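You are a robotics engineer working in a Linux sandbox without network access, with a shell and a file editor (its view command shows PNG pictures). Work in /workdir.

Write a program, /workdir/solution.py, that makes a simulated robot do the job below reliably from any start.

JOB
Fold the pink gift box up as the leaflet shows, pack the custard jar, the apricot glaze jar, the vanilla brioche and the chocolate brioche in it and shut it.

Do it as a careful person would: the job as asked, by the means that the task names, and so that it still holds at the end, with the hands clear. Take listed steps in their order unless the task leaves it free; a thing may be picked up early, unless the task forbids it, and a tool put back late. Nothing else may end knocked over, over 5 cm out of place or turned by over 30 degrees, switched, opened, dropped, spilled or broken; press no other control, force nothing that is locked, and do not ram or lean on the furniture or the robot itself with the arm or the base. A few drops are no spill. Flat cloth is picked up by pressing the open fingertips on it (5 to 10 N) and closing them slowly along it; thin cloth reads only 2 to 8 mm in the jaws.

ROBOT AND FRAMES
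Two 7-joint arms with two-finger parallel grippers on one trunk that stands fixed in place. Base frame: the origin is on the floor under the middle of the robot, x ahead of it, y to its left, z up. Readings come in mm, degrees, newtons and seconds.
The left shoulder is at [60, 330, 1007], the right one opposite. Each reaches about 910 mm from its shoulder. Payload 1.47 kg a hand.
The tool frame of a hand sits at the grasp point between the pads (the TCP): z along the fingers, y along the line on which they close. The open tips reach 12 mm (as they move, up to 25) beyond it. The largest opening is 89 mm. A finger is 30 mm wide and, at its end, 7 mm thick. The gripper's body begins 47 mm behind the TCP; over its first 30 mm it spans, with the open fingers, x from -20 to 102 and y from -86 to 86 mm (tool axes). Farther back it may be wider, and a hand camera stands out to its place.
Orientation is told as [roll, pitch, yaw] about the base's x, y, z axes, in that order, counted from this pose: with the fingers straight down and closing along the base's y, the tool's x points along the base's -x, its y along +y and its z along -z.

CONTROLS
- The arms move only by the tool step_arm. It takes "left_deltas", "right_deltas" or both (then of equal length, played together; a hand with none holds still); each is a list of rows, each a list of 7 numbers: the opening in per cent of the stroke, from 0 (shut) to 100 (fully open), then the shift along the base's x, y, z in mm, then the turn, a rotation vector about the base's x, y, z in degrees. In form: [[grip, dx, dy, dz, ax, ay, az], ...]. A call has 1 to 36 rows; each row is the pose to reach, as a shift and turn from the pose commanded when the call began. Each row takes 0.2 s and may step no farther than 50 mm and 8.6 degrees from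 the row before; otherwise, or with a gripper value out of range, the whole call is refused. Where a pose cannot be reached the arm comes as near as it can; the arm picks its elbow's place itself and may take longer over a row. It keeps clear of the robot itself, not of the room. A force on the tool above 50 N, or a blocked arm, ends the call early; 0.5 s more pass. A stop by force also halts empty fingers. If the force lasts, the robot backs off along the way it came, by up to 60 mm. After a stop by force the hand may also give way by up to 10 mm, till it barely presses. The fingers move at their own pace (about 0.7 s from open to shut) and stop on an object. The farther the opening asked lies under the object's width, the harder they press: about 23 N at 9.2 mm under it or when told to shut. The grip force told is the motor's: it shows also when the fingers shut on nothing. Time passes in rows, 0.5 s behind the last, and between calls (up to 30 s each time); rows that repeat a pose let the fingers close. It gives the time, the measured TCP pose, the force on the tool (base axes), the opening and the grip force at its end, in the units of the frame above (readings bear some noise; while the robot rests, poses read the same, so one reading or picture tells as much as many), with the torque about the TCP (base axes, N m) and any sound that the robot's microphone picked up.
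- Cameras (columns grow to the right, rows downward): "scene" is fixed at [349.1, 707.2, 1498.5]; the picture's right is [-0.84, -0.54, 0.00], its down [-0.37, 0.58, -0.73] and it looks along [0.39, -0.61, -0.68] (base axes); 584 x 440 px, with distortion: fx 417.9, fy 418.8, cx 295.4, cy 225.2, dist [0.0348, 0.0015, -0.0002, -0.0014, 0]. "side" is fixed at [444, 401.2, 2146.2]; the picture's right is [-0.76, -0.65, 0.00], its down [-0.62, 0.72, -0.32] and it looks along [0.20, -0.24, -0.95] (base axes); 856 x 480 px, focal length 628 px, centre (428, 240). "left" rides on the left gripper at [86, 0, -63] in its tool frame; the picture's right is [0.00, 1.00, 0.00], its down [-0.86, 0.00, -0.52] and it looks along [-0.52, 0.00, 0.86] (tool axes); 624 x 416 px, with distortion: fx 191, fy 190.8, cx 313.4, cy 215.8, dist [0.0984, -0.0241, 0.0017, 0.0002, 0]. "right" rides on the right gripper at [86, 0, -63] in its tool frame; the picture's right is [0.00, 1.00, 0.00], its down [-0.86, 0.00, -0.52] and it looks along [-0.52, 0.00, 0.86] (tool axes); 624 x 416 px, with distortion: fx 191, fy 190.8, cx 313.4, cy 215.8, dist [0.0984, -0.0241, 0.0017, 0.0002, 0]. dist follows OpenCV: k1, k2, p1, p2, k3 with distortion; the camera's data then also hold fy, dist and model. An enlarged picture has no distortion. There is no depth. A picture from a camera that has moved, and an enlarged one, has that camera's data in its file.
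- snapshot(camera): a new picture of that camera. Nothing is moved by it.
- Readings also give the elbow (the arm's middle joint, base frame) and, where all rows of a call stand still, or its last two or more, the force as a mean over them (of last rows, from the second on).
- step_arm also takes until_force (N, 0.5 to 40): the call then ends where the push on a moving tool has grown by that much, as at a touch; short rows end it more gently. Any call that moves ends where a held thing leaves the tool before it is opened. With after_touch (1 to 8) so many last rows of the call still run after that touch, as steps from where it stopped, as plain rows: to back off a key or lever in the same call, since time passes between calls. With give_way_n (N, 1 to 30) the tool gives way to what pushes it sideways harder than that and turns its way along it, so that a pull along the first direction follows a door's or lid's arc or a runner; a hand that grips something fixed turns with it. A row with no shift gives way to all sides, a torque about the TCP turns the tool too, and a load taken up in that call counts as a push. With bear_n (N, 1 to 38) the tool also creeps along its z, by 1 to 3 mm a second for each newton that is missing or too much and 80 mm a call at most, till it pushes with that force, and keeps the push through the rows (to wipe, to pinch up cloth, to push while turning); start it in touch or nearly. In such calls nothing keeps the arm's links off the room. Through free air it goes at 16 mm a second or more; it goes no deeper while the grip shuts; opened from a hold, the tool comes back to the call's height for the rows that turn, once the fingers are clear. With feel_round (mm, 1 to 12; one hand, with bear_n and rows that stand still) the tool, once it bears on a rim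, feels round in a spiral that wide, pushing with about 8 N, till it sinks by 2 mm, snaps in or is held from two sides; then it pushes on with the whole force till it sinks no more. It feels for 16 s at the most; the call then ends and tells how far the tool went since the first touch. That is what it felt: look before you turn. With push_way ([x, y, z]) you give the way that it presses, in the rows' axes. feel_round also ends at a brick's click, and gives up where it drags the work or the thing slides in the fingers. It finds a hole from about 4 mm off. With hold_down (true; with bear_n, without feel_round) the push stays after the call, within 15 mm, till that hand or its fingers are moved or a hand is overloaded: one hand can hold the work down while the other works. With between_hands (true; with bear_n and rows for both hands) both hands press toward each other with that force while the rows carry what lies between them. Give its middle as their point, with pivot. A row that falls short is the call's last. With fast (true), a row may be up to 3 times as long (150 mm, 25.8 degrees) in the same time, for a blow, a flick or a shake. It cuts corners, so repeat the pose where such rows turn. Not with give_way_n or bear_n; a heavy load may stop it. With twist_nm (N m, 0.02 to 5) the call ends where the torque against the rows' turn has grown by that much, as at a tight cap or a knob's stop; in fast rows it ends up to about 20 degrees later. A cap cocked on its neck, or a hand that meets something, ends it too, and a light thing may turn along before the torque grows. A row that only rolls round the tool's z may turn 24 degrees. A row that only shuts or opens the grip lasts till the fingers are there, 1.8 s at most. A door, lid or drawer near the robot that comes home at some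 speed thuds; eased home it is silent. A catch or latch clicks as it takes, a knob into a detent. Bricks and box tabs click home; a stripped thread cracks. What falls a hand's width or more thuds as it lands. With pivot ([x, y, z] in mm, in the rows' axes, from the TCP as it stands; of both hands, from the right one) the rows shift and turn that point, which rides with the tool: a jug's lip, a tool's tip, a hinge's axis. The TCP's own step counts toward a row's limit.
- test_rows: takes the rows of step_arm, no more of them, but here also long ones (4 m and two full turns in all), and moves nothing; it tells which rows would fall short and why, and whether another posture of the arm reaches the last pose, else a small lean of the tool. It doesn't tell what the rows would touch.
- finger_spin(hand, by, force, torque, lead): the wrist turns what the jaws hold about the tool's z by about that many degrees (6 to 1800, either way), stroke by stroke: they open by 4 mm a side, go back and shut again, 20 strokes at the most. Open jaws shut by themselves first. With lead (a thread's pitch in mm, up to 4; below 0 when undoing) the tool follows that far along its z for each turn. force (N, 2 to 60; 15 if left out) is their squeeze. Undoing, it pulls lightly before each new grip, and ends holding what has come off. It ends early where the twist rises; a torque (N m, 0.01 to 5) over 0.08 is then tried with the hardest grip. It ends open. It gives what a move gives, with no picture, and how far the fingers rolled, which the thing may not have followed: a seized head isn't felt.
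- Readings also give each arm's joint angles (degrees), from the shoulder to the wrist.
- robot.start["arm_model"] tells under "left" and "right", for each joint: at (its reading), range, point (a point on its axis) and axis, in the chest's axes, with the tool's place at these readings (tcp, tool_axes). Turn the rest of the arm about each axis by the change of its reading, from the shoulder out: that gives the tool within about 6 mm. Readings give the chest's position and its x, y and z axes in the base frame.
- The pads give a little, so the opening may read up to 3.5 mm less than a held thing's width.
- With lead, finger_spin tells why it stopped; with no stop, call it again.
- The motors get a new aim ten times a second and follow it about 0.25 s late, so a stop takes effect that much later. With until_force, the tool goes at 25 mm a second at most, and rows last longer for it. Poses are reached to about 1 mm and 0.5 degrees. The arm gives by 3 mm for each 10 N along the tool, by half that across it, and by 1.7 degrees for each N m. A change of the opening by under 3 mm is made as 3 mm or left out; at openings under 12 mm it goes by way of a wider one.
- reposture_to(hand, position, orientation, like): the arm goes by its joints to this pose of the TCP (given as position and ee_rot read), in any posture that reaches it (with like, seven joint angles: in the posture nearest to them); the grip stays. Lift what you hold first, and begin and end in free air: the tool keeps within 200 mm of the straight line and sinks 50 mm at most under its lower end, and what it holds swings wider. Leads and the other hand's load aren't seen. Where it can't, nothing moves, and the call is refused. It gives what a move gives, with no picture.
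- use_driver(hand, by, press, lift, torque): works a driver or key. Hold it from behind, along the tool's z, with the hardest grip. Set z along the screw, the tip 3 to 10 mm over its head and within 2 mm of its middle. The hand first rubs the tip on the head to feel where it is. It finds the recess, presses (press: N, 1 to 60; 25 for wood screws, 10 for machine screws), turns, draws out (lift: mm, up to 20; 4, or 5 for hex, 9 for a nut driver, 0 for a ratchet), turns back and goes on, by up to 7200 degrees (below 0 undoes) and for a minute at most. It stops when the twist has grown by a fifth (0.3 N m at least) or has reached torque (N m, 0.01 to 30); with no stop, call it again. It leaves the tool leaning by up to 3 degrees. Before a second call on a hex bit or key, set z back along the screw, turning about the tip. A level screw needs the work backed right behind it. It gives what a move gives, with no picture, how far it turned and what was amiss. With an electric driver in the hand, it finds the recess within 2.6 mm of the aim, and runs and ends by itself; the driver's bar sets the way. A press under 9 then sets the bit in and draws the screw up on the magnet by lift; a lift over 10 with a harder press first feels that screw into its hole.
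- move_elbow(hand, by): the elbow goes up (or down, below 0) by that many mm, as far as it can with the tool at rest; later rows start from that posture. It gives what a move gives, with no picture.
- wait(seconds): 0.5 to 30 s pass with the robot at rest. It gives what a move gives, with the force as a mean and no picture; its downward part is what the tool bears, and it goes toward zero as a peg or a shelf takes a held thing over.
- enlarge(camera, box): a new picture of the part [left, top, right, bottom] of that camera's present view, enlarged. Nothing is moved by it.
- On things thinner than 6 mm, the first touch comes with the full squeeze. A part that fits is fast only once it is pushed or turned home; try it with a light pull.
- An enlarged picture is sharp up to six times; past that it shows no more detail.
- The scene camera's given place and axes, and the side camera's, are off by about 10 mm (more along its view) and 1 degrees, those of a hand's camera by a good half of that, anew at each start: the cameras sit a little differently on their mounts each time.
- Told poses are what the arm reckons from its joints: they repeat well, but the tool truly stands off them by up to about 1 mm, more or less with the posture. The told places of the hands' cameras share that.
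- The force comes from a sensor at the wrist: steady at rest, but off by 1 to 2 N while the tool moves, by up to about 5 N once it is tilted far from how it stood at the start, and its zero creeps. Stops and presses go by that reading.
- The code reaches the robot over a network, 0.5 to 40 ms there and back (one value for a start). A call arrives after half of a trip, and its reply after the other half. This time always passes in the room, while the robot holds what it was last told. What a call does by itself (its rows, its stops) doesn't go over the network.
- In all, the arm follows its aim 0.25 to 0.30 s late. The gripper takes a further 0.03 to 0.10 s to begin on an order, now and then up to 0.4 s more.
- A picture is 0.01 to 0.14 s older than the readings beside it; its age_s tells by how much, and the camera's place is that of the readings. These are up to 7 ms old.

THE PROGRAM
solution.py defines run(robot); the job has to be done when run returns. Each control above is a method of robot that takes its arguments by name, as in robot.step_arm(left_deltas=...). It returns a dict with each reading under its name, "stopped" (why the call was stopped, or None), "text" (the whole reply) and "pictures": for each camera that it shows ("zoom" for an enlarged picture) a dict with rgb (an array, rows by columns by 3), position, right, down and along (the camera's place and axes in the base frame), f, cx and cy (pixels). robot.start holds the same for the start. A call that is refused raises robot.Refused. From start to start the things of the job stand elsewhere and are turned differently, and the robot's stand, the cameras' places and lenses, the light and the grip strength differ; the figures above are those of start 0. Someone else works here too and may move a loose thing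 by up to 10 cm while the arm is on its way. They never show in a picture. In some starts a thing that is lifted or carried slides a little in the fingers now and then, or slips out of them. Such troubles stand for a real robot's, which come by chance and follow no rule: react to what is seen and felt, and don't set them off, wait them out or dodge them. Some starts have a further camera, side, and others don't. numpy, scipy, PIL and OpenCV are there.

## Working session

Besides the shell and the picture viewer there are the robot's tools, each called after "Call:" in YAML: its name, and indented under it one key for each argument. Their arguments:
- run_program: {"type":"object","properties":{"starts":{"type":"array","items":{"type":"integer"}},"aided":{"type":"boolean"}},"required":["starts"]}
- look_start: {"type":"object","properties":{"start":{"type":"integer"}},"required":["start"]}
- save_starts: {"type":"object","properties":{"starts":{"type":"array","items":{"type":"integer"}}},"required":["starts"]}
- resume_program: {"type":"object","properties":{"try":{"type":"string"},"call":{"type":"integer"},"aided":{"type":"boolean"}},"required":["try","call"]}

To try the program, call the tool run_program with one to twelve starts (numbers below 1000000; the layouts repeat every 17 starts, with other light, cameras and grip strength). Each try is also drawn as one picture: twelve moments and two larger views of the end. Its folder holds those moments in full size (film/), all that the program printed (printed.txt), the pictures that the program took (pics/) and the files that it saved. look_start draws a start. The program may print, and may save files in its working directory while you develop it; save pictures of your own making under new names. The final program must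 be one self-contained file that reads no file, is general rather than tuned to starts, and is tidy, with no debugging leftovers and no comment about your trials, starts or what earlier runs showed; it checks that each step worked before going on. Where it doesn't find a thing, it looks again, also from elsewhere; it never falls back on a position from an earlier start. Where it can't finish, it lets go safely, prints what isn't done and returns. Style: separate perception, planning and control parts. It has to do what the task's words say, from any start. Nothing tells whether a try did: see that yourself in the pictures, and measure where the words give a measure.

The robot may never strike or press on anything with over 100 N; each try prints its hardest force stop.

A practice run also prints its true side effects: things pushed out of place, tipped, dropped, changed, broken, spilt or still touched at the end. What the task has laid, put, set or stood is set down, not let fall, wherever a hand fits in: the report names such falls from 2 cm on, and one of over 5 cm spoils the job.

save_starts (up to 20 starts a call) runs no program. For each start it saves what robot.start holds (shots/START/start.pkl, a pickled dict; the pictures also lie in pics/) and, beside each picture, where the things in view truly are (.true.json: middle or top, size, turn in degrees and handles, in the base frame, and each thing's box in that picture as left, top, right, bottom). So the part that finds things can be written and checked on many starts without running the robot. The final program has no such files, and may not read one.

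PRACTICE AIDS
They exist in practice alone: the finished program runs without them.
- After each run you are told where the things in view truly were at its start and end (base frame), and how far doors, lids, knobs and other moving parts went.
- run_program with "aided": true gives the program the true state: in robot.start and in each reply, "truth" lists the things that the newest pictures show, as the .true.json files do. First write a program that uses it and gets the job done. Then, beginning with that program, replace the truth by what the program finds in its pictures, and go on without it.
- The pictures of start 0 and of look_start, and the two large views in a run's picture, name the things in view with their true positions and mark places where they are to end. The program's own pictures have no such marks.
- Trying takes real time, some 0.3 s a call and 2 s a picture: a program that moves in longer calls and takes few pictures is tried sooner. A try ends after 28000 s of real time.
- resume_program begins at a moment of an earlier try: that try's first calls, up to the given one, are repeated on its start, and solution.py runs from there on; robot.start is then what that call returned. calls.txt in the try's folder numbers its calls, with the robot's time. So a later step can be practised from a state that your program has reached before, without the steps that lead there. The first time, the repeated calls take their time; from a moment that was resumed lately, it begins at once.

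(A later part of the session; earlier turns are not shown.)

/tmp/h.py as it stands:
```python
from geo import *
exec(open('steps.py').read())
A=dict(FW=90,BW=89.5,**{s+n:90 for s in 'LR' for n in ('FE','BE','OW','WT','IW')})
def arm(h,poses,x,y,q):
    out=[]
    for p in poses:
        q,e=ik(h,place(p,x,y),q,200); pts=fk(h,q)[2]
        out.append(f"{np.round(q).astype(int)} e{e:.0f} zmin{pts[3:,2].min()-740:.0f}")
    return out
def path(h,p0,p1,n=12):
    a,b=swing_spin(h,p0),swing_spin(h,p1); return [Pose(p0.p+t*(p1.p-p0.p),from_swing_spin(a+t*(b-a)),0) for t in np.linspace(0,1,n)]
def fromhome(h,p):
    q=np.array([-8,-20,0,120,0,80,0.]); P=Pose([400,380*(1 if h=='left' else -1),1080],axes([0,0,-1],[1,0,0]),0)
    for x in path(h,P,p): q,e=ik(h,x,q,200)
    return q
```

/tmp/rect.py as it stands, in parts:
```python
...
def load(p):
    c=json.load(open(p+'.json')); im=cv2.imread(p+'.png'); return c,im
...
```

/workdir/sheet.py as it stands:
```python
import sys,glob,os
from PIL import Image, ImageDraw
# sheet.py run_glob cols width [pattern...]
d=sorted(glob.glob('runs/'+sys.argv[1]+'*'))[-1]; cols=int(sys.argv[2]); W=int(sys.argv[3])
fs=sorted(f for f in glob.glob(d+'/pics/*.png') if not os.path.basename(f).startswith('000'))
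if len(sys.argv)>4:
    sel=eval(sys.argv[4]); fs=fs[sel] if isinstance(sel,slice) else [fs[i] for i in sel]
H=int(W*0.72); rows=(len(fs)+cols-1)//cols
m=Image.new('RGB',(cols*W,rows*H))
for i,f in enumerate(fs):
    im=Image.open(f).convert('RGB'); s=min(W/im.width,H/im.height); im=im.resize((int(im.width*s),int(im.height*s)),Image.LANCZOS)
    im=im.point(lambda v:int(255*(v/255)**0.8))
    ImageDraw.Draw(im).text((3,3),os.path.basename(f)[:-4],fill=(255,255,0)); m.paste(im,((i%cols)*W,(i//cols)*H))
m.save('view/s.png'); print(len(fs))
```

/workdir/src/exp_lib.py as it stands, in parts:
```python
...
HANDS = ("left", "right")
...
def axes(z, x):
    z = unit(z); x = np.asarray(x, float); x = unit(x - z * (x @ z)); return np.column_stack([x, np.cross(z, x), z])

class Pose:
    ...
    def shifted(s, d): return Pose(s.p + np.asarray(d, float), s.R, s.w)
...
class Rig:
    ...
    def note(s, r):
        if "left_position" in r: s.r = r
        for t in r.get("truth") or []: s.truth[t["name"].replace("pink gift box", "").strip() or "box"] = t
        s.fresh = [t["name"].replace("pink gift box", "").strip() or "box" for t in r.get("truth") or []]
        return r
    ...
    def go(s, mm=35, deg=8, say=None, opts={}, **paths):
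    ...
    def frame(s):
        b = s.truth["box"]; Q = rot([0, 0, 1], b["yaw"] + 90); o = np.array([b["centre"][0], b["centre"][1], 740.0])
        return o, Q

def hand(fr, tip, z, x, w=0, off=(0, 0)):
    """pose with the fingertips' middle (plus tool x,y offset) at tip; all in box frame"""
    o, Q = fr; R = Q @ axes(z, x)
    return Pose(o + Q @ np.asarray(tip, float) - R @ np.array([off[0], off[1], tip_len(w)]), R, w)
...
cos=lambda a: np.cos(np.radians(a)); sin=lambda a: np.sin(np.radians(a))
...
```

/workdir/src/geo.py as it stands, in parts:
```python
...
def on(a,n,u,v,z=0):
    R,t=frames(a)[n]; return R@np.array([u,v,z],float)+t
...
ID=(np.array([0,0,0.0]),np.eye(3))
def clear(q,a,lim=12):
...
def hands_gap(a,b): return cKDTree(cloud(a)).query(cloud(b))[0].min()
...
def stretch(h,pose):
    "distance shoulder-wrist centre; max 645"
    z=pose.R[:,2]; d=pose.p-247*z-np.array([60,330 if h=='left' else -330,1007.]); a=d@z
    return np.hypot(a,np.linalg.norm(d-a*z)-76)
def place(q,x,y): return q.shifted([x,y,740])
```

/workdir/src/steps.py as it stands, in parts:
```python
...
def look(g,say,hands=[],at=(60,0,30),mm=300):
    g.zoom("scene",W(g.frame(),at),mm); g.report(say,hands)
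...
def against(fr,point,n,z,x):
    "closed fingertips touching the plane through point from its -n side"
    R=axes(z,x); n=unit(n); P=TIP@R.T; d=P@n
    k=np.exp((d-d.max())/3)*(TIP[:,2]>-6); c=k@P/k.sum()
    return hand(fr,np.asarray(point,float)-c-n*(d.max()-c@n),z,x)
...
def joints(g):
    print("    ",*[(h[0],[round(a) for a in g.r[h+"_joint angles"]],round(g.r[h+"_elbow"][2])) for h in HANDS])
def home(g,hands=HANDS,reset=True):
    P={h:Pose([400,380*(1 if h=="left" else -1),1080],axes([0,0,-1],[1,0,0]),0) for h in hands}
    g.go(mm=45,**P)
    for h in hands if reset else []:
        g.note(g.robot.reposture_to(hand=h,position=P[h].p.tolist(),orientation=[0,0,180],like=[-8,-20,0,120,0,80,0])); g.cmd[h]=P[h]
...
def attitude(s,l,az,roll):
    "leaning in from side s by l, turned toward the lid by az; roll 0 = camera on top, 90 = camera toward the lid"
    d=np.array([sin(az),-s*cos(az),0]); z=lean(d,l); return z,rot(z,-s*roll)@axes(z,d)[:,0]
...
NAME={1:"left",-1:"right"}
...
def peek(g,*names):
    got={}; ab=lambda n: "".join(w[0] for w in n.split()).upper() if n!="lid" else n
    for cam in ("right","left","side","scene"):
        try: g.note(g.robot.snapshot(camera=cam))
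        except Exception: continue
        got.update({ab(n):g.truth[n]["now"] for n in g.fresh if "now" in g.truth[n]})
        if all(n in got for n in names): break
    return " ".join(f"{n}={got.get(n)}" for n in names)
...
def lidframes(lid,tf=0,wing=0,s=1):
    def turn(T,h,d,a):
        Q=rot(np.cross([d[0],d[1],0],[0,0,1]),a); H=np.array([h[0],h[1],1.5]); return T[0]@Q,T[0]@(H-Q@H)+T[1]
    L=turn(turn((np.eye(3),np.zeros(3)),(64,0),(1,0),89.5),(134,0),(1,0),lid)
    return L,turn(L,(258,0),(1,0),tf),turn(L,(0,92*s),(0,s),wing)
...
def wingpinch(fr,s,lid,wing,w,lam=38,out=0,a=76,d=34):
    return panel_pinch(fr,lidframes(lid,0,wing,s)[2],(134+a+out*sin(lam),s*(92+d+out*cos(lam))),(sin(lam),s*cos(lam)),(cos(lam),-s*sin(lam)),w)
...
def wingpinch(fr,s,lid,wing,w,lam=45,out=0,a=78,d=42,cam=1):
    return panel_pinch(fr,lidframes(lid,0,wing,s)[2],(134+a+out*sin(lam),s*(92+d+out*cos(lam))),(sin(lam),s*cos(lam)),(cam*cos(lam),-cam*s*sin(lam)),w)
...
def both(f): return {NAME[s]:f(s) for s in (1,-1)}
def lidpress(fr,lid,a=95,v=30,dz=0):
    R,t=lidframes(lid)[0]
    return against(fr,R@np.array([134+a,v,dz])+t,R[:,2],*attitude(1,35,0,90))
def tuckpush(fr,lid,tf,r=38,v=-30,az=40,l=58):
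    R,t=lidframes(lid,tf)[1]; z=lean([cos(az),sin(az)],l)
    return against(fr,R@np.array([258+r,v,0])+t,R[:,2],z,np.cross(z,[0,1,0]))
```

```bash
cd /workdir
cat >> src/steps.py <<'EOF'
PAD=np.array([(sx*x,y,z) for x,y,z in ((12,0,-1),(16,0,-4),(12,6,0),(16,6,-4),(16,0,-25)) for sx in (1,-1)],float)
def corner(fr,s,lid,b=98,w=50,a=80,gap=0,out=0,lam=25,follow=0.55):
    "one finger behind the lid, the other on the wing"
    L=lidframes(lid)[0]; Q=lidframes(-8+follow*(lid+8))[0][0]
    back=Q@np.array([cos(lam),s*sin(lam),0]); R=axes(-back,Q@np.array([-sin(lam),s*cos(lam),-1.0]))
    k=np.sign(R[1,1]*s)
    P1=(PAD+[0,w/2,0])*[1,-k,1]@R.T; P2=(PAD+[0,w/2,0])*[1,k,1]@R.T
    A,N=L[0][:,0],L[0][:,2]; H=L[0]@np.array([134,0,1.5])+L[1]
    c1=P1[np.argmax(P1@N)]; c2=P2[np.argmin(P2[:,1]*s)]
    d=(c2-c1)@N-1.5-gap
    tip=H+A*a+N*d+np.array([0,s*(93.5+d/np.tan(np.radians(b))+out),0])-c2
    return hand(fr,tip,R[:,2],R[:,0],w)
EOF
cd src; cat > /tmp/t.py <<'EOF'
exec(open('/tmp/h.py').read())
K=[(-8,39,dict(gap=8,out=70)),(-8,39,dict(gap=8,out=45)),(-8,70,dict(gap=8,out=13)),(-8,98,dict(gap=8)),(0,98,{}),(15,98,{}),(35,98,{}),(52,96,{})]
for x,y in ((541,111),):
  for s in (1,-1):
    h=NAME[s]; P=[corner(ID,s,l,**k) for l,b,k in K]
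    for (l,b,k),p,o in zip(K,P,arm(h,P,x,y,fromhome(h,place(P[0],x,y)))):
        print(h[0],l,b,np.round(p.p),round(stretch(h,place(p,x,y))),o,clear(p,dict(A,lid=l,TF=80,LLW=b,RLW=b),14) if s==1 else '')
EOF
PYTHONPATH=. python3 /tmp/t.py
```

```text
l -8 39 [ 82. 162. 170.] 540 [-5 28  2 89 24 74 34] e0 zmin304 
l -8 39 [ 82. 137. 170.] 539 [-4 28  3 90 25 72 36] e0 zmin304 f+/lid:12 f+/LLW:12 f-/LLW:4
l -8 70 [ 82. 105. 170.] 538 [-1 28  4 90 25 71 39] e0 zmin304 f+/lid:8 f+/TF:8 f+/LLW:12 f-/LLW:-1
l -8 98 [ 82.  92. 170.] 538 [ 0 28  4 90 25 70 40] e0 zmin304 f+/lid:8 f+/TF:8 f-/lid:13 f-/LLW:-1
l 0 98 [ 61.  91. 169.] 499 [  0  21   5 102  27  62  37] e0 zmin305 f+/lid:0 f+/TF:2 f-/LLW:-1 link/lid:8 link/TF:8
l 15 98 [ 37.  91. 162.] 441 [  0  13   6 116  31  49  30] e0 zmin297 f+/lid:-0 f+/TF:8 f-/LLW:-1 link/lid:12 link/TF:12
l 35 98 [ 12.  90. 143.] 369 [  0   6   9 131  44  32  15] e0 zmin274 f+/lid:-1 f-/LLW:-1
l 52 96 [ -3.  90. 122.] 318 [  1   4  13 139  66  20  -8] e0 zmin246 f+/lid:-1 f-/LLW:-1 f-/LOW:12 f-/LWT:12 f-/LIW:12 body/lid:12
r -8 39 [  82. -162.  170.] 559 [ 7 34 14 83 21 64 57] e0 zmin304 
r -8 39 [  82. -137.  170.] 566 [10 36 14 81 20 64 59] e0 zmin304 
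r -8 70 [  82. -105.  170.] 577 [12 39 15 77 19 64 62] e0 zmin304 
r -8 98 [ 82. -92. 170.] 581 [14 40 15 75 19 64 64] e0 zmin304 
r 0 98 [ 61. -91. 169.] 547 [14 32 15 88 20 54 62] e0 zmin305 
r 15 98 [ 37. -91. 162.] 496 [ 15  24  16 103  21  39  58] e0 zmin297 
r 35 98 [ 12. -90. 143.] 434 [ 17  19  18 118  23  19  54] e0 zmin274 
r 52 96 [ -3. -90. 122.] 394 [ 17  19  21 127  25   1  50] e0 zmin246 
```

```bash
cd /workdir; sed -i 's/lam=25,follow=0.55/lam=25,follow=0.4/' src/steps.py; cat > /tmp/e.py <<'EOF'
def run(robot):
    g = Rig(robot); g.cams={"scene":g.note(robot.snapshot(camera="scene"))["pictures"]["scene"]}
    fr=(np.array([540,110,740.0]),np.eye(3))
    L=lambda say:(look(g,say,HANDS,at=(20,0,110),mm=170),print("   ",peek(g,"LLW","RLW","lid","TF")))
    K=lambda s,lid,**k:corner(fr,s,lid,**k)
    g.go(**both(lambda s:[K(s,-8,gap=6,out=75).shifted([0,0,50]),K(s,-8,gap=6,out=75)]))
    g.go(**both(lambda s:K(s,-8,gap=6)),mm=6); L("in")
    for a,b in ((-8,35),(35,52)): g.go(**both(lambda s:[K(s,x) for x in np.linspace(a,b,8)]),mm=8); L(f"lid{b}")
    g.go(**both(lambda s:[K(s,52,out=12)]+[K(s,x,out=15) for x in np.linspace(52,25,5)]+[K(s,25,out=70)]),mm=8); L("let go")
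    if g.truth["lid"]["now"]<15: return
    fr=g.frame()
    g.go(left=[lidpress(fr,15).shifted([0,60,30]),lidpress(fr,15)],right=[K(-1,25,out=90).shifted([-80,0,30]),tuckpush(fr,56,60).shifted([-50,-90,30])]); joints(g)
    g.go(left=[lidpress(fr,x) for x in np.linspace(15,56,10)],mm=8); L("pressed")
    g.go(right=[tuckpush(fr,56,60).shifted([-20,0,0])]); g.go(right=[tuckpush(fr,56,x) for x in np.linspace(60,117,8)],mm=8); L("tucked"); joints(g)
    g.go(left=[lidpress(fr,x) for x in np.linspace(56,66,4)],right=[tuckpush(fr,x,117) for x in np.linspace(56,66,4)],mm=5); L("entered")
    g.go(right=g.cmd["right"].shifted([-40,-20,20]),mm=10); L("off")
    g.go(left=[lidpress(fr,x) for x in np.linspace(66,85,8)],mm=5); L("85")
    g.go(left=lidpress(fr,90,dz=12),mm=2,opts=dict(until_force=15)); L("home")
    g.go(left=g.cmd["left"].shifted([0,0,90]),mm=5); home(g); L("free"); g.note(robot.wait(seconds=20)); L("later")
EOF
cat src/exp_lib.py src/steps.py /tmp/e.py > solution.py
```

```text
(no output)
```

Call:
resume_program:
  try: "040_start0"
  call: 380
  aided: true

```text
start 0: the program ran to its end; ended at 851 s after 52 calls; force stops 0; side effects: giftbox on the floor; gb chocolate on the floor; gb jam on the floor; picture: runs/043_start0/film.png
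truly, at the start (base frame, mm): pink gift box middle [562.0, 131.0, 741.0], turned -84.0 degrees; custard jar middle [673.0, -223.0, 774.0], turned -175.0 degrees; pink gift box inside top [566.0, 132.0, 743.0], turned -84.0 degrees; apricot glaze jar middle [771.0, -304.0, 774.0], turned -175.0 degrees; vanilla brioche middle [762.0, -215.0, 774.0], turned 5.0 degrees; chocolate brioche middle [681.0, -313.0, 774.0], turned 5.0 degrees; pink gift box front wall middle [463.0, 121.0, 741.0], turned to 0.0 degrees (shut 90.0, open 0.0); pink gift box right front ear middle [477.0, -7.0, 741.0], turned to 0.0 degrees (shut 90.0, open 0.0); pink gift box left front ear middle [451.0, 249.0, 741.0], turned to -0.0 degrees (shut 90.0, open 0.0); pink gift box right outer wall middle [576.0, -7.0, 741.0], turned to 0.0 degrees (shut 90.0, open 0.0); pink gift box left outer wall middle [548.0, 270.0, 741.0], turned to 0.0 degrees (shut 90.0, open 0.0); pink gift box right wall top middle [580.0, -46.0, 741.0], turned to 0.0 degrees (shut 90.0, open 0.0); pink gift box back wall middle [661.0, 141.0, 741.0], turned to -0.0 degrees (shut 90.0, open 0.0); pink gift box left wall top middle [544.0, 308.0, 741.0], turned to 0.0 degrees (shut 90.0, open 0.0); pink gift box right inner wall middle [584.0, -84.0, 741.0], turned to 0.0 degrees (shut 90.0, open 0.0); pink gift box right back ear middle [673.0, 13.0, 741.0], turned to 0.0 degrees (shut 90.0, open 0.0)
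truly, at the end (base frame, mm): apricot glaze jar middle [300.0, 187.0, 22.0], turned 22.0 degrees; chocolate brioche middle [272.0, 90.0, 25.0], turned 48.0 degrees
truly, parts that move: pink gift box front wall turns from 90 (shut) to 0 (open) degrees: 0 at the start, 0 to 89.9 on the way, 89.9 at the end; pink gift box right front ear turns from 90 (shut) to 0 (open) degrees: 0 at the start, 0 to 0 on the way, 0 at the end; pink gift box left front ear turns from 90 (shut) to 0 (open) degrees: -0 at the start, -0 to -0 on the way, -0 at the end; pink gift box right outer wall turns from 90 (shut) to 0 (open) degrees: 0 at the start, 0 to 89.6 on the way, 89.6 at the end; pink gift box left outer wall turns from 90 (shut) to 0 (open) degrees: 0 at the start, 0 to 89.6 on the way, 89.6 at the end; pink gift box right wall top turns from 90 (shut) to 0 (open) degrees: 0 at the start, 0 to 93.6 on the way, 93.6 at the end; pink gift box back wall turns from 90 (shut) to 0 (open) degrees: -0 at the start, -0 to 90.9 on the way, 90.2 at the end; pink gift box left wall top turns from 90 (shut) to 0 (open) degrees: 0 at the start, 0 to 93.4 on the way, 93.4 at the end
in #5 lF(-0.2,3.1,1.7) rF(0.3,-3.2,-0.1) e(0.1,-1.2,1.0) | 540,110,741 y-90 t0 LIW=86 LLW=98 LWT=93 lid=-8 RBE=90 RIW=86 RLW=95 ROW=90 RWT=94 TF=80
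    LLW=97.9 RLW=94.7 lid=-7.7 TF=79.9
lid35 #8 lF(1.3,1.6,1.8) w50.8 g1.8 rF(0.9,-1.1,0.7) w50.8 g0.7 | 530,110,741 y-90 t0 LIW=86 LLW=97 LOW=90 LWT=93 lid=25 RBE=90 RIW=86 RLW=97 ROW=90 RWT=94
    LLW=97.2 RLW=97.3 lid=25.2 TF=79.9
lid52 #11 lF(-0.1,1.4,3.3) w50.8 g1.6 rF(1.2,-1.3,1.8) w50.8 g1.9 | 528,110,741 y-90 t0 LIW=86 LLW=98 LOW=90 LWT=93 lid=43 RIW=86 RLW=97 ROW=90 RWT=94 TF=80
    LLW=97.4 RLW=97.4 lid=42.6 TF=79.9
let go #14 lF(-0.3,0.1,0.5) rF(0.0,0.2,-0.3) | 518,110,741 y-90 t0 LIW=86 LLW=55 LOW=90 LWT=93 lid=16 RIW=86 RLW=55 ROW=90 RWT=94 TF=80
    LLW=54.8 RLW=55.0 lid=15.5 TF=79.9
     ('l', [14, 15, -7, 111, 44, 58, -18], 1277) ('r', [3, -18, 45, 148, 175, 12, -137], 1298)
pressed #18 lF(0.1,0.1,0.6) rF(0.1,0.1,-0.3) | 464,103,741 y-80 t0 BW=91 FW=90 LIW=86 LLW=54 LOW=90 LWT=93 lid=20 RLW=54 RWT=94 TF=80
    LLW=54.2 RLW=54.5 lid=19.5 TF=79.9
tucked #22 lF(-0.2,-0.1,0.3) rF(-0.2,-0.1,-0.3) | 464,103,741 y-80 t0 BW=91 FW=90 LLW=54 LWT=93 lid=19 RIW=86 RLW=54 ROW=90 RWT=94 TF=85
    LLW=54.2 RLW=54.5 lid=19.4 TF=84.7
     ('l', [15, 8, -6, 126, 48, 51, -23], 1289) ('r', [-62, -41, 113, 130, 162, 24, -100], 1216)
entered #25 lF(0.7,0.8,2.0) rF(-0.2,-0.1,0.3) | 464,103,742 y-80 t8 BW=91 FW=90 LIW=86 LLW=54 LWT=93 lid=20 RIW=86 RLW=54 RWT=94 TF=85
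    LLW=53.8 RLW=54.3 lid=19.6 TF=84.6
off #28 lF(0.5,0.2,0.9) rF(-0.0,-0.1,-0.5) | 464,103,742 y-80 t8 BW=91 FW=90 LLW=54 LWT=93 lid=20 RIW=86 RLW=54 ROW=90 RWT=94 TF=85
    LLW=53.7 RLW=54.3 lid=19.5 TF=84.6
85 #31 lF(-0.3,0.2,0.5) rF(-0.4,0.3,-0.4) | 440,103,737 y-68 t14 BW=91 FW=90 LLW=54 LWT=93 lid=17 RIW=86 RLW=54 ROW=90 RWT=94 TF=88
    LLW=53.5 RLW=54.3 lid=17.0 TF=87.5
home #34 lF(0.6,0.6,1.3) rF(-0.8,0.3,-0.2) | 433,100,734 y-64 t15 BW=90 FW=90 LBE=90 LWT=93 lid=14 RIW=86 RLW=54 ROW=90 RWT=94 TF=92
    LLW=53.5 RLW=54.3 lid=13.6 TF=92.2
   ! heard: thud
free #43 lF(-0.1,-0.3,0.6) rF(-0.1,-0.0,-0.2) | 460,138,105 y-26 t87 
    LLW=None RLW=None lid=None TF=None
later #49 lF(-0.0,-0.2,0.6) rF(-0.1,-0.0,-0.2) | 460,138,105 y-26 t87 
    LLW=None RLW=None lid=None TF=None
```

```bash
cd /workdir
sed -n 366,374p runs/040_start0/calls.txt | tr '\n' ';'
cat >> src/steps.py <<'EOF'
def corner(fr,s,lid,w=50,gap=0,out=0,lam=25,follow=0.4):
    "one finger behind the lid, the other on the wing"
    L=lidframes(lid)[0]; Q=lidframes(-8+follow*(lid+8))[0][0]
    back=Q@np.array([cos(lam),s*sin(lam),0]); R=axes(-back,Q@np.array([-sin(lam),s*cos(lam),-1.0]))
    P1=(PAD+[0,w/2,0])*[1,-np.sign(R[1,1]*s),1]@R.T
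    A,N=L[0][:,0],L[0][:,2]; H=L[0]@np.array([134,0,1.5])+L[1]
    tip=H+A*np.interp(lid,[0,55],[104,84])-N*(1.5+gap)+np.array([0,s*(56.5+out),0])-P1[np.argmax(P1[:8]@N)]
    return hand(fr,tip,R[:,2],R[:,0],w)
def lidpress(fr,lid,a=108,v=-25,dz=0):
    R,t=lidframes(lid)[0]
    return against(fr,R@np.array([134+a,v,dz])+t,R[:,2],*attitude(-1,35,30,90))
EOF
cat > /tmp/e.py <<'EOF'
def run(robot):
    g = Rig(robot); g.cams={"scene":g.note(robot.snapshot(camera="scene"))["pictures"]["scene"]}
    fr=(np.array([540,110,740.0]),np.eye(3))
    L=lambda say:(look(g,say,HANDS,at=(20,0,110),mm=170),print("   ",peek(g,"LLW","RLW","lid")))
    P=lambda s,b,w=0,out=0,lid=-9:wingpinch(fr,s,lid,b,w,58,out)
    for s in (1,-1): g.cmd[NAME[s]]=P(s,0)
    g.go(**both(lambda s:[P(s,0,lid=x).shifted([0,0,-1.5]) for x in np.linspace(-9,30,8)]),mm=10); L("bent")
    g.go(**both(lambda s:[P(s,0,lid=x) for x in np.linspace(30,3,6)]+[P(s,x,lid=3) for x in np.linspace(0,78,12)]+[P(s,x,lid=np.interp(x,[40,78],[11,3])) for x in np.linspace(78,40,8)]),mm=10); joints(g)
    g.go(**both(lambda s:[P(s,40,25,lid=11)]*3)); g.go(**both(lambda s:P(s,40,25,70,lid=11))); L("free")
    K=lambda s,lid,**k:corner(fr,s,lid,**k)
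    g.go(**both(lambda s:[K(s,10,gap=6,out=80).shifted([0,0,50]),K(s,10,gap=6,out=80)]))
    g.go(**both(lambda s:K(s,10,gap=6)),mm=6); L("in")
    g.go(**both(lambda s:[K(s,x) for x in np.linspace(10,52,10)]),mm=8); L("lid52")
    g.go(**both(lambda s:[K(s,52,out=8),K(s,52,out=8,w=65),K(s,52,out=8,w=80)]),mm=4); L("opened")
    g.go(right=[K(-1,52,out=12,w=80,gap=25),K(-1,52,out=110,w=80,gap=25),tuckpush(fr,52,60).shifted([-40,-90,30]),tuckpush(fr,52,60).shifted([-20,0,0])]); joints(g)
    g.go(right=[tuckpush(fr,52,x) for x in np.linspace(60,119,8)],mm=8); L("tucked"); joints(g)
    g.go(left=[K(1,x,out=8,w=80) for x in np.linspace(52,69,5)],right=[tuckpush(fr,x,119,r=np.interp(x,[52,69],[38,32])) for x in np.linspace(52,69,5)],mm=5); L("entered")
    g.go(right=g.cmd["right"].shifted([-40,-20,20]),mm=10); L("off")
    if g.truth["lid"]["now"]<55: return
    g.go(right=[g.cmd["right"].shifted([0,0,50]),lidpress(fr,55),lidpress(fr,70)],mm=15)
    g.go(right=lidpress(fr,74),mm=3); g.go(left=[K(1,69,out=8,w=80,gap=30),K(1,69,out=100,w=80,gap=60)])
    g.go(right=[lidpress(fr,x) for x in np.linspace(74,85,5)],mm=4); L("85")
    g.go(right=lidpress(fr,90,dz=12),mm=2,opts=dict(until_force=15)); L("home")
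    g.go(right=g.cmd["right"].shifted([0,0,90]),mm=5); home(g); L("free"); g.note(robot.wait(seconds=20)); L("later")
EOF
cat src/exp_lib.py src/steps.py /tmp/e.py > solution.py
cd src; cat > /tmp/t.py <<'EOF'
exec(open('/tmp/h.py').read())
for l,b,k in [(10,39,dict(gap=6,out=80)),(10,98,dict(gap=6)),(30,98,{}),(52,98,{}),(52,89,dict(out=8,w=80)),(69,89,dict(out=8,w=80))]:
    p=corner(ID,1,l,**k); print(l,b,clear(p,dict(A,lid=l,TF=80,LLW=b,RLW=b),12))
for l,t,r in ((52,80,38),(52,119,38),(69,119,32)):
    p=tuckpush(ID,l,t,r=r); print(l,t,clear(p,dict(A,lid=l,TF=t,LLW=89,RLW=89),12),hands_gap(p,corner(ID,1,l,out=8,w=80)),on(dict(A,lid=l,TF=t),'TF',322,0).round())
print(hands_gap(lidpress(ID,72),corner(ID,1,69,out=8,w=80)))
EOF
PYTHONPATH=. python3 /tmp/t.py
```

```text
366 769.1 s reposture_to;367 770.0 s reposture_to;368 773.8 s step_arm;369 775.5 s step_arm;370 775.5 s enlarge;371 775.5 s snapshot;372 777.7 s step_arm;373 777.7 s enlarge;374 777.7 s snapshot;10 39 
10 98 f+/lid:6 f+/TF:11 f-/LLW:-1
30 98 f+/lid:-1 f-/LLW:-1
52 98 f+/lid:-1 f-/LLW:-1
52 89 f+/lid:-1
69 89 f+/lid:-1 f+/LLW:12 f-/LFE:12 f-/LOW:9
52 80 f+/TF:-1 f-/TF:3 95.17160405913643 [-81.   0. 107.]
52 119 f+/TF:-1 f-/TF:1 89.3187523535624 [-44.   0.  86.]
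69 119 f+/FW:-1 f+/TF:-1 f-/FW:-1 f-/TF:0 88.91189056159878 [-44.   0.  53.]
73.87961673957408
```

```bash
cd /workdir; sed -i 's/r=np.interp(x,\[52,69\],\[38,32\])/r=np.interp(x,[52,69],[33,23])/; s/tuckpush(fr,52,x) for x/tuckpush(fr,52,x,r=33) for x/' /tmp/e.py; cat src/exp_lib.py src/steps.py /tmp/e.py > solution.py
```

```text
(no output)
```

Call:
resume_program:
  try: "040_start0"
  call: 369
  aided: true

```text
start 0: the program ran to its end; ended at 856 s after 58 calls; force stops 0; side effects: none; picture: runs/044_start0/film.png
truly, at the start (base frame, mm): pink gift box middle [562.0, 131.0, 741.0], turned -84.0 degrees; custard jar middle [673.0, -223.0, 774.0], turned -175.0 degrees; pink gift box inside top [566.0, 132.0, 743.0], turned -84.0 degrees; apricot glaze jar middle [771.0, -304.0, 774.0], turned -175.0 degrees; vanilla brioche middle [762.0, -215.0, 774.0], turned 5.0 degrees; chocolate brioche middle [681.0, -313.0, 774.0], turned 5.0 degrees; pink gift box front wall middle [463.0, 121.0, 741.0], turned to 0.0 degrees (shut 90.0, open 0.0); pink gift box right front ear middle [477.0, -7.0, 741.0], turned to 0.0 degrees (shut 90.0, open 0.0); pink gift box left front ear middle [451.0, 249.0, 741.0], turned to -0.0 degrees (shut 90.0, open 0.0); pink gift box right outer wall middle [576.0, -7.0, 741.0], turned to 0.0 degrees (shut 90.0, open 0.0); pink gift box left outer wall middle [548.0, 270.0, 741.0], turned to 0.0 degrees (shut 90.0, open 0.0); pink gift box right wall top middle [580.0, -46.0, 741.0], turned to 0.0 degrees (shut 90.0, open 0.0); pink gift box back wall middle [661.0, 141.0, 741.0], turned to -0.0 degrees (shut 90.0, open 0.0); pink gift box left wall top middle [544.0, 308.0, 741.0], turned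 to 0.0 degrees (shut 90.0, open 0.0); pink gift box right inner wall middle [584.0, -84.0, 741.0], turned to 0.0 degrees (shut 90.0, open 0.0); pink gift box right back ear middle [673.0, 13.0, 741.0], turned to 0.0 degrees (shut 90.0, open 0.0)
truly, at the end (base frame, mm): pink gift box middle [530.0, 110.0, 741.0], turned -86.0 degrees; pink gift box left wall top middle [523.0, 210.0, 812.0], turned to 93.2 degrees (shut 90.0, open 0.0); pink gift box left front ear middle [488.0, 207.0, 776.0], turned to 89.6 degrees (shut 90.0, open 0.0); pink gift box left outer wall middle [523.0, 213.0, 777.0], turned to 89.6 degrees (shut 90.0, open 0.0); pink gift box left lid wing middle [524.0, 202.0, 783.0], turned to 89.2 degrees (shut 90.0, open 0.0); pink gift box left inner wall middle [523.0, 206.0, 777.0], turned to 86.2 degrees (shut 90.0, open 0.0); pink gift box lid middle [531.0, 110.0, 810.0], turned to 91.0 degrees (shut 90.0, open 0.0); pink gift box front wall middle [466.0, 105.0, 777.0], turned to 89.2 degrees (shut 90.0, open 0.0); pink gift box tuck flap middle [469.0, 106.0, 776.0], turned to 88.6 degrees (shut 90.0, open 0.0); pink gift box back wall middle [593.0, 115.0, 777.0], turned to 91.1 degrees (shut 90.0, open 0.0)
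truly, parts that move: pink gift box front wall turns from 90 (shut) to 0 (open) degrees: 0 at the start, 0 to 89.9 on the way, 89.2 at the end; pink gift box right front ear turns from 90 (shut) to 0 (open) degrees: 0 at the start, 0 to 89.6 on the way, 89.6 at the end; pink gift box left front ear turns from 90 (shut) to 0 (open) degrees: -0 at the start, -0 to 89.6 on the way, 89.6 at the end; pink gift box right outer wall turns from 90 (shut) to 0 (open) degrees: 0 at the start, 0 to 89.6 on the way, 89.6 at the end; pink gift box left outer wall turns from 90 (shut) to 0 (open) degrees: 0 at the start, 0 to 89.8 on the way, 89.6 at the end; pink gift box right wall top turns from 90 (shut) to 0 (open) degrees: 0 at the start, 0 to 93.6 on the way, 93.4 at the end; pink gift box back wall turns from 90 (shut) to 0 (open) degrees: -0 at the start, -0 to 91.1 on the way, 91.1 at the end; pink gift box left wall top turns from 90 (shut) to 0 (open) degrees: 0 at the start, 0 to 94.4 on the way, 93.2 at the end
bent #4 lF(0.8,-0.2,3.8) e(-0.0,0.8,1.6) w3.1 g20.4 rF(-0.9,-0.1,1.9) e(0.1,-0.1,1.6) w2.8 g19.7 | 541,111,741 y-90 t0 LFE=90 LIW=86 LOW=90 LWT=93 RBE=90 RIW=86 ROW=90 RWT=94
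    LLW=0.5 RLW=-0.1 lid=28.5
     ('l', [15, -2, -7, 140, 72, 20, -108], 1301) ('r', [-3, 13, 34, 134, 1, -4, -25], 1282)
free #11 lF(-0.1,-0.1,0.7) rF(0.5,-0.2,-0.3) | 541,110,741 y-90 t0 LIW=86 LLW=36 LOW=90 LWT=93 lid=11 RIW=86 RLW=37 ROW=90 RWT=94 TF=80
    LLW=36.3 RLW=36.6 lid=None
in #18 lF(0.3,2.2,1.2) rF(-0.6,-2.1,-0.3) | 541,110,741 y-89 t0 LIW=86 LLW=99 LOW=90 LWT=93 lid=9 RIW=86 RLW=98 ROW=90 RWT=94 TF=80
    LLW=98.6 RLW=98.0 lid=9.2
lid52 #21 lF(0.9,2.1,0.4) rF(0.6,-2.3,1.6) w50.8 g1.1 | 531,109,741 y-90 t0 LIW=86 LLW=98 LOW=90 LWT=93 lid=46 RFE=90 RIW=86 RLW=98 ROW=90 RWT=94 TF=80
    LLW=98.2 RLW=98.1 lid=46.4
opened #24 lF(0.8,-0.9,2.3) rF(0.8,0.4,1.1) w80.8 g0.8 | 528,109,741 y-90 t0 FW=90 LIW=86 LLW=88 LOW=90 LWT=93 lid=44 RFE=90 RIW=86 RLW=88 ROW=90 RWT=94 TF=80
    LLW=88.2 RLW=88.2 lid=44.2
     ('l', [13, 3, -4, 138, 52, 30, 7], 1297) ('r', [-48, -48, 100, 132, 145, 24, -76], 1196)
tucked #28 lF(0.9,-0.2,2.1) rF(-1.5,-0.5,0.1) | 532,110,741 y-86 t0 FW=90 LIW=86 LLW=88 LOW=90 LWT=93 lid=44 RFE=90 RIW=86 RLW=88 ROW=90 RWT=94 TF=127
    LLW=88.2 RLW=88.2 lid=44.5
     ('l', [13, 3, -4, 138, 52, 30, 7], 1297) ('r', [-58, -55, 106, 129, 150, 30, -77], 1165)
entered #31 lF(0.7,0.4,7.8) e(1.9,0.0,4.6) w81.5 g3.8 rF(-1.7,0.1,2.3) | 533,110,741 y-86 t0 FW=90 LFE=90 LIW=86 LLW=89 LOW=90 LWT=93 lid=59 RFE=90 RIW=86 RLW=89 RWT=94 TF=125
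    LLW=88.6 RLW=88.6 lid=59.3
off #34 lF(0.7,-0.1,4.8) e(0.8,-0.1,2.2) w81.2 g2.4 rF(-0.1,0.3,-0.4) | 533,110,741 y-86 t0 BW=91 FW=89 LFE=90 LIW=86 LLW=89 LOW=90 LWT=93 lid=62 RFE=90 RLW=89 RWT=94 TF=105
    LLW=88.6 RLW=88.6 lid=61.8
85 #40 lF(0.0,0.0,0.5) rF(0.6,-0.5,1.9) | 530,110,741 y-86 t0 BW=91 FW=89 LLW=89 LOW=90 LWT=93 lid=83 RFE=90 RIW=86 RLW=89 ROW=90 RWT=93 TF=96
    LLW=89.0 RLW=89.0 lid=82.6
home #43 lF(-0.1,-0.1,0.5) rF(-1.0,-2.7,10.4) e(1.6,-1.0,6.5) | 530,110,741 y-86 t0 BW=91 FW=89 LIW=86 LLW=89 LWT=93 lid=91 RFE=90 RIW=86 RLW=89 ROW=90 RWT=93 TF=89
    LLW=89.2 RLW=89.2 lid=91.1
free #49 lF(-0.1,-0.3,0.5) rF(-0.0,-0.3,0.1) | 530,110,741 y-86 t0 BW=91 FW=89 LFE=90 LIW=86 LLW=89 LOW=90 LWT=93 lid=91 TF=89
    LLW=89.2 RLW=None lid=91.0
later #55 lF(-0.0,-0.3,0.6) rF(-0.1,-0.1,0.2) | 530,110,741 y-86 t0 BW=91 FW=89 LFE=90 LIW=86 LLW=89 LOW=90 LWT=93 lid=91 TF=89
    LLW=89.2 RLW=None lid=91.0
```

```bash
cd /workdir; grep "!" runs/044_start0/printed.txt; cp /tmp/e.py src/e044.py
python3 sheet.py 044 4 480 "[7,9,11,13,15,17,20,-1]"
```

```text
8
```

View /workdir/view/s.png

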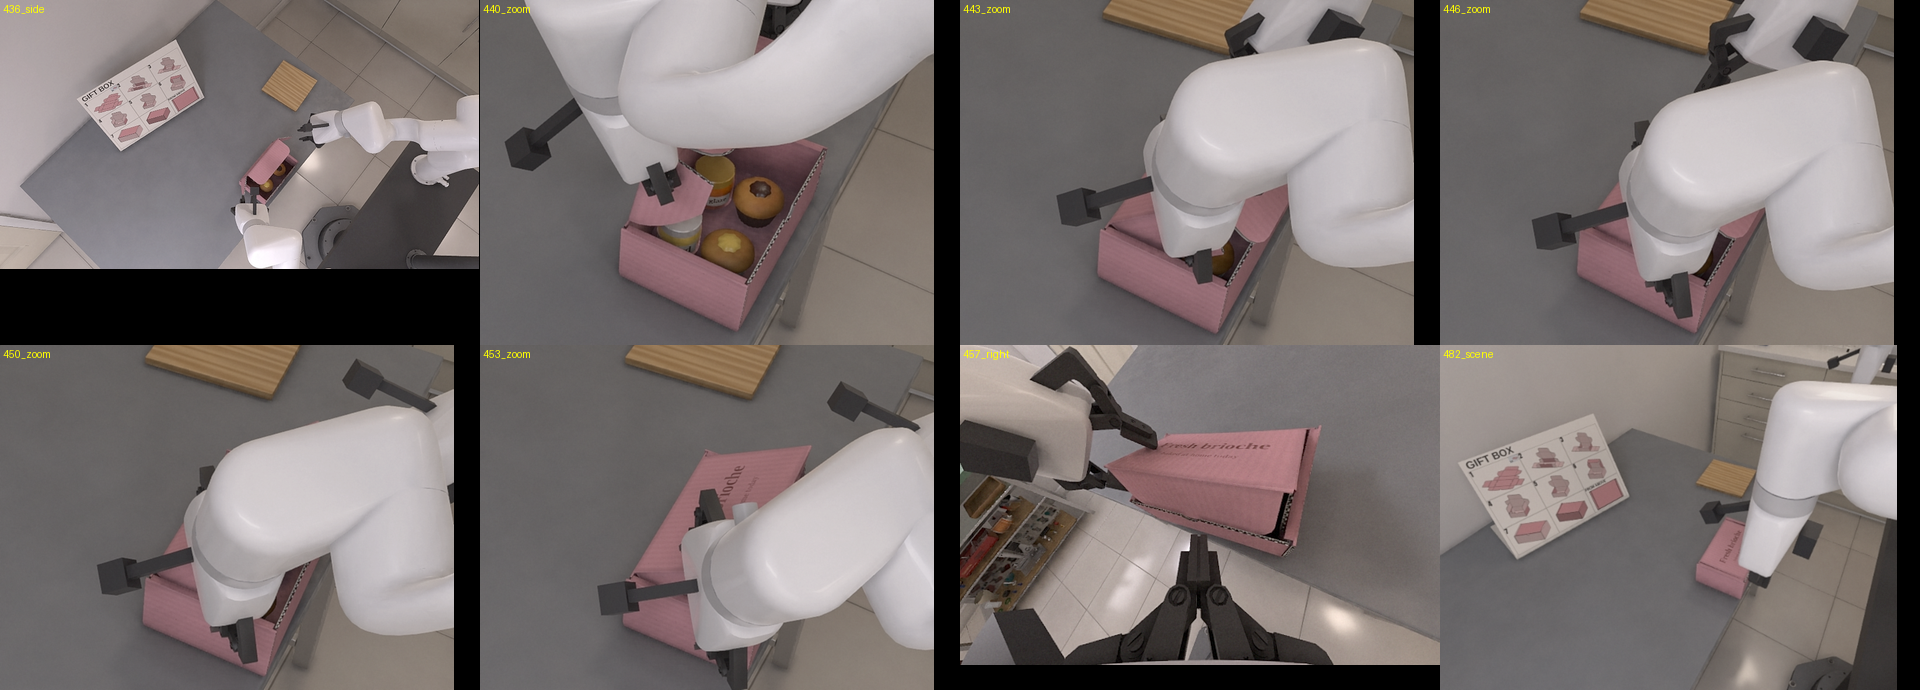

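```bash
cd /workdir; ls runs/044_start0/pics | head -8; cat runs/044_start0/pics/457_right.json; ls shots/3/pics; python3 - <<'EOF'
from PIL import Image
m=Image.new('RGB',(6*320,3*214))
for i in range(17):
    m.paste(Image.open(f'/workdir/shots/{i}/pics/000_left.png').convert('RGB').resize((320,214)),((i%6)*320,(i//6)*214))
m.save('/workdir/view/s.png')
import pickle
s=pickle.load(open('/workdir/shots/3/start.pkl','rb')); print([k for k in s]); print({k:v for k,v in s['pictures']['left'].items() if k!='rgb'})
for i in range(17):
    s=pickle.load(open(f'/workdir/shots/{i}/start.pkl','rb')); print(i,s['left_position'],s['right_position'],s['chest position'] if 'chest position' in s else '', round(s['pictures']['left']['f']), list(s['pictures']))
EOF
```

```text
424_scene.json
424_scene.png
426_zoom.json
426_zoom.png
427_right.json
427_right.png
428_left.json
428_left.png
{"position": [438.2, 16.4, 956.8], "right": [0.4227, -0.8379, -0.3453], "down": [-0.8767, -0.2815, -0.39], "along": [0.2296, 0.4677, -0.8536], "f": 191.0, "cx": 313.4, "cy": 215.8, "fy": 190.8, "dist": [0.0984, -0.0241, 0.0017, 0.0002, 0], "model": "radial", "age_s": 0.047}000_left.json
000_left.png
000_left.true.json
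000_right.json
000_right.png
000_right.true.json
000_scene.json
000_scene.png
000_scene.true.json
000_side.json
000_side.png
000_side.true.json
['stopped', 'text', 'time', 'left_position', 'left_ee_rot', 'left_wrist_force', 'left_ft_torque', 'left_opening', 'left_gripper_force', 'left_joint angles', 'left_elbow', 'right_position', 'right_ee_rot', 'right_wrist_force', 'right_ft_torque', 'right_opening', 'right_gripper_force', 'right_joint angles', 'right_elbow', 'chest position', 'chest axes', 'pictures', 'arm_model']
{'position': array([ 338.6,  183.9, 1114.6]), 'right': array([0.001 , 1.    , 0.0037]), 'down': array([ 0.8551, -0.0029,  0.5185]), 'along': array([ 0.5185,  0.0026, -0.8551]), 'f': 191.0, 'cx': 313.4, 'cy': 215.8, 'fy': 190.8, 'dist': array([ 0.0984, -0.0241,  0.0017,  0.0002,  0.    ]), 'model': 'radial', 'age_s': 0.052}
0 [450.3, 107.2, 1024.2] [380.0, -264.1, 1083.5] [-0.1, 0.0, 1007.1] 191 ['scene', 'right', 'left', 'side']
1 [433.6, 161.2, 1017.3] [411.9, -211.1, 1083.4] [-0.1, -0.0, 1007.1] 191 ['scene', 'right', 'left', 'side']
2 [565.7, 229.0, 981.3] [439.0, -147.2, 1011.6] [0.0, -0.0, 1006.9] 191 ['scene', 'right', 'left', 'side']
3 [424.6, 184.3, 1051.5] [451.4, -101.9, 1053.3] [-0.2, -0.0, 1007.0] 191 ['scene', 'right', 'left', 'side']
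4 [383.2, 258.6, 1068.4] [475.4, -119.5, 1052.0] [-0.0, 0.1, 1007.0] 191 ['scene', 'right', 'left', 'side']
5 [422.6, 186.7, 1055.8] [483.1, -290.8, 1021.0] [0.0, -0.0, 1006.9] 191 ['scene', 'right', 'left', 'side']
6 [390.2, 33.6, 1083.1] [460.4, -475.2, 991.8] [-0.0, 0.2, 1006.9] 191 ['scene', 'right', 'left', 'side']
7 [461.2, 42.9, 981.7] [506.5, -377.5, 981.3] [0.1, 0.0, 1007.0] 191 ['scene', 'right', 'left', 'side']
8 [438.1, 148.9, 1000.4] [447.5, -274.9, 989.0] [0.1, -0.1, 1007.1] 191 ['scene', 'right', 'left', 'side']
9 [411.3, 299.1, 1048.4] [454.6, -84.0, 1022.0] [0.1, 0.1, 1006.9] 191 ['scene', 'right', 'left', 'side']
10 [388.5, 49.5, 1050.8] [378.3, -265.8, 1064.2] [0.0, -0.0, 1006.9] 191 ['scene', 'right', 'left', 'side']
11 [411.8, 211.9, 1077.0] [479.8, -631.7, 1013.3] [-0.0, 0.0, 1006.8] 191 ['scene', 'right', 'left', 'side']
12 [409.2, 216.3, 1082.8] [477.2, -117.8, 1047.5] [0.1, -0.1, 1007.1] 191 ['scene', 'right', 'left', 'side']
13 [399.9, 286.8, 1045.1] [446.8, -120.6, 1038.3] [-0.2, 0.2, 1006.8] 191 ['scene', 'right', 'left', 'side']
14 [415.1, 205.8, 1077.3] [451.6, -666.5, 1022.9] [-0.1, -0.0, 1007.1] 191 ['scene', 'right', 'left', 'side']
15 [443.2, 132.4, 1057.5] [411.8, -210.4, 1046.0] [-0.0, 0.1, 1007.0] 191 ['scene', 'right', 'left', 'side']
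16 [407.2, 218.9, 1083.8] [511.2, -96.2, 992.8] [-0.1, 0.0, 1007.0] 191 ['scene', 'right', 'left', 'side']
```

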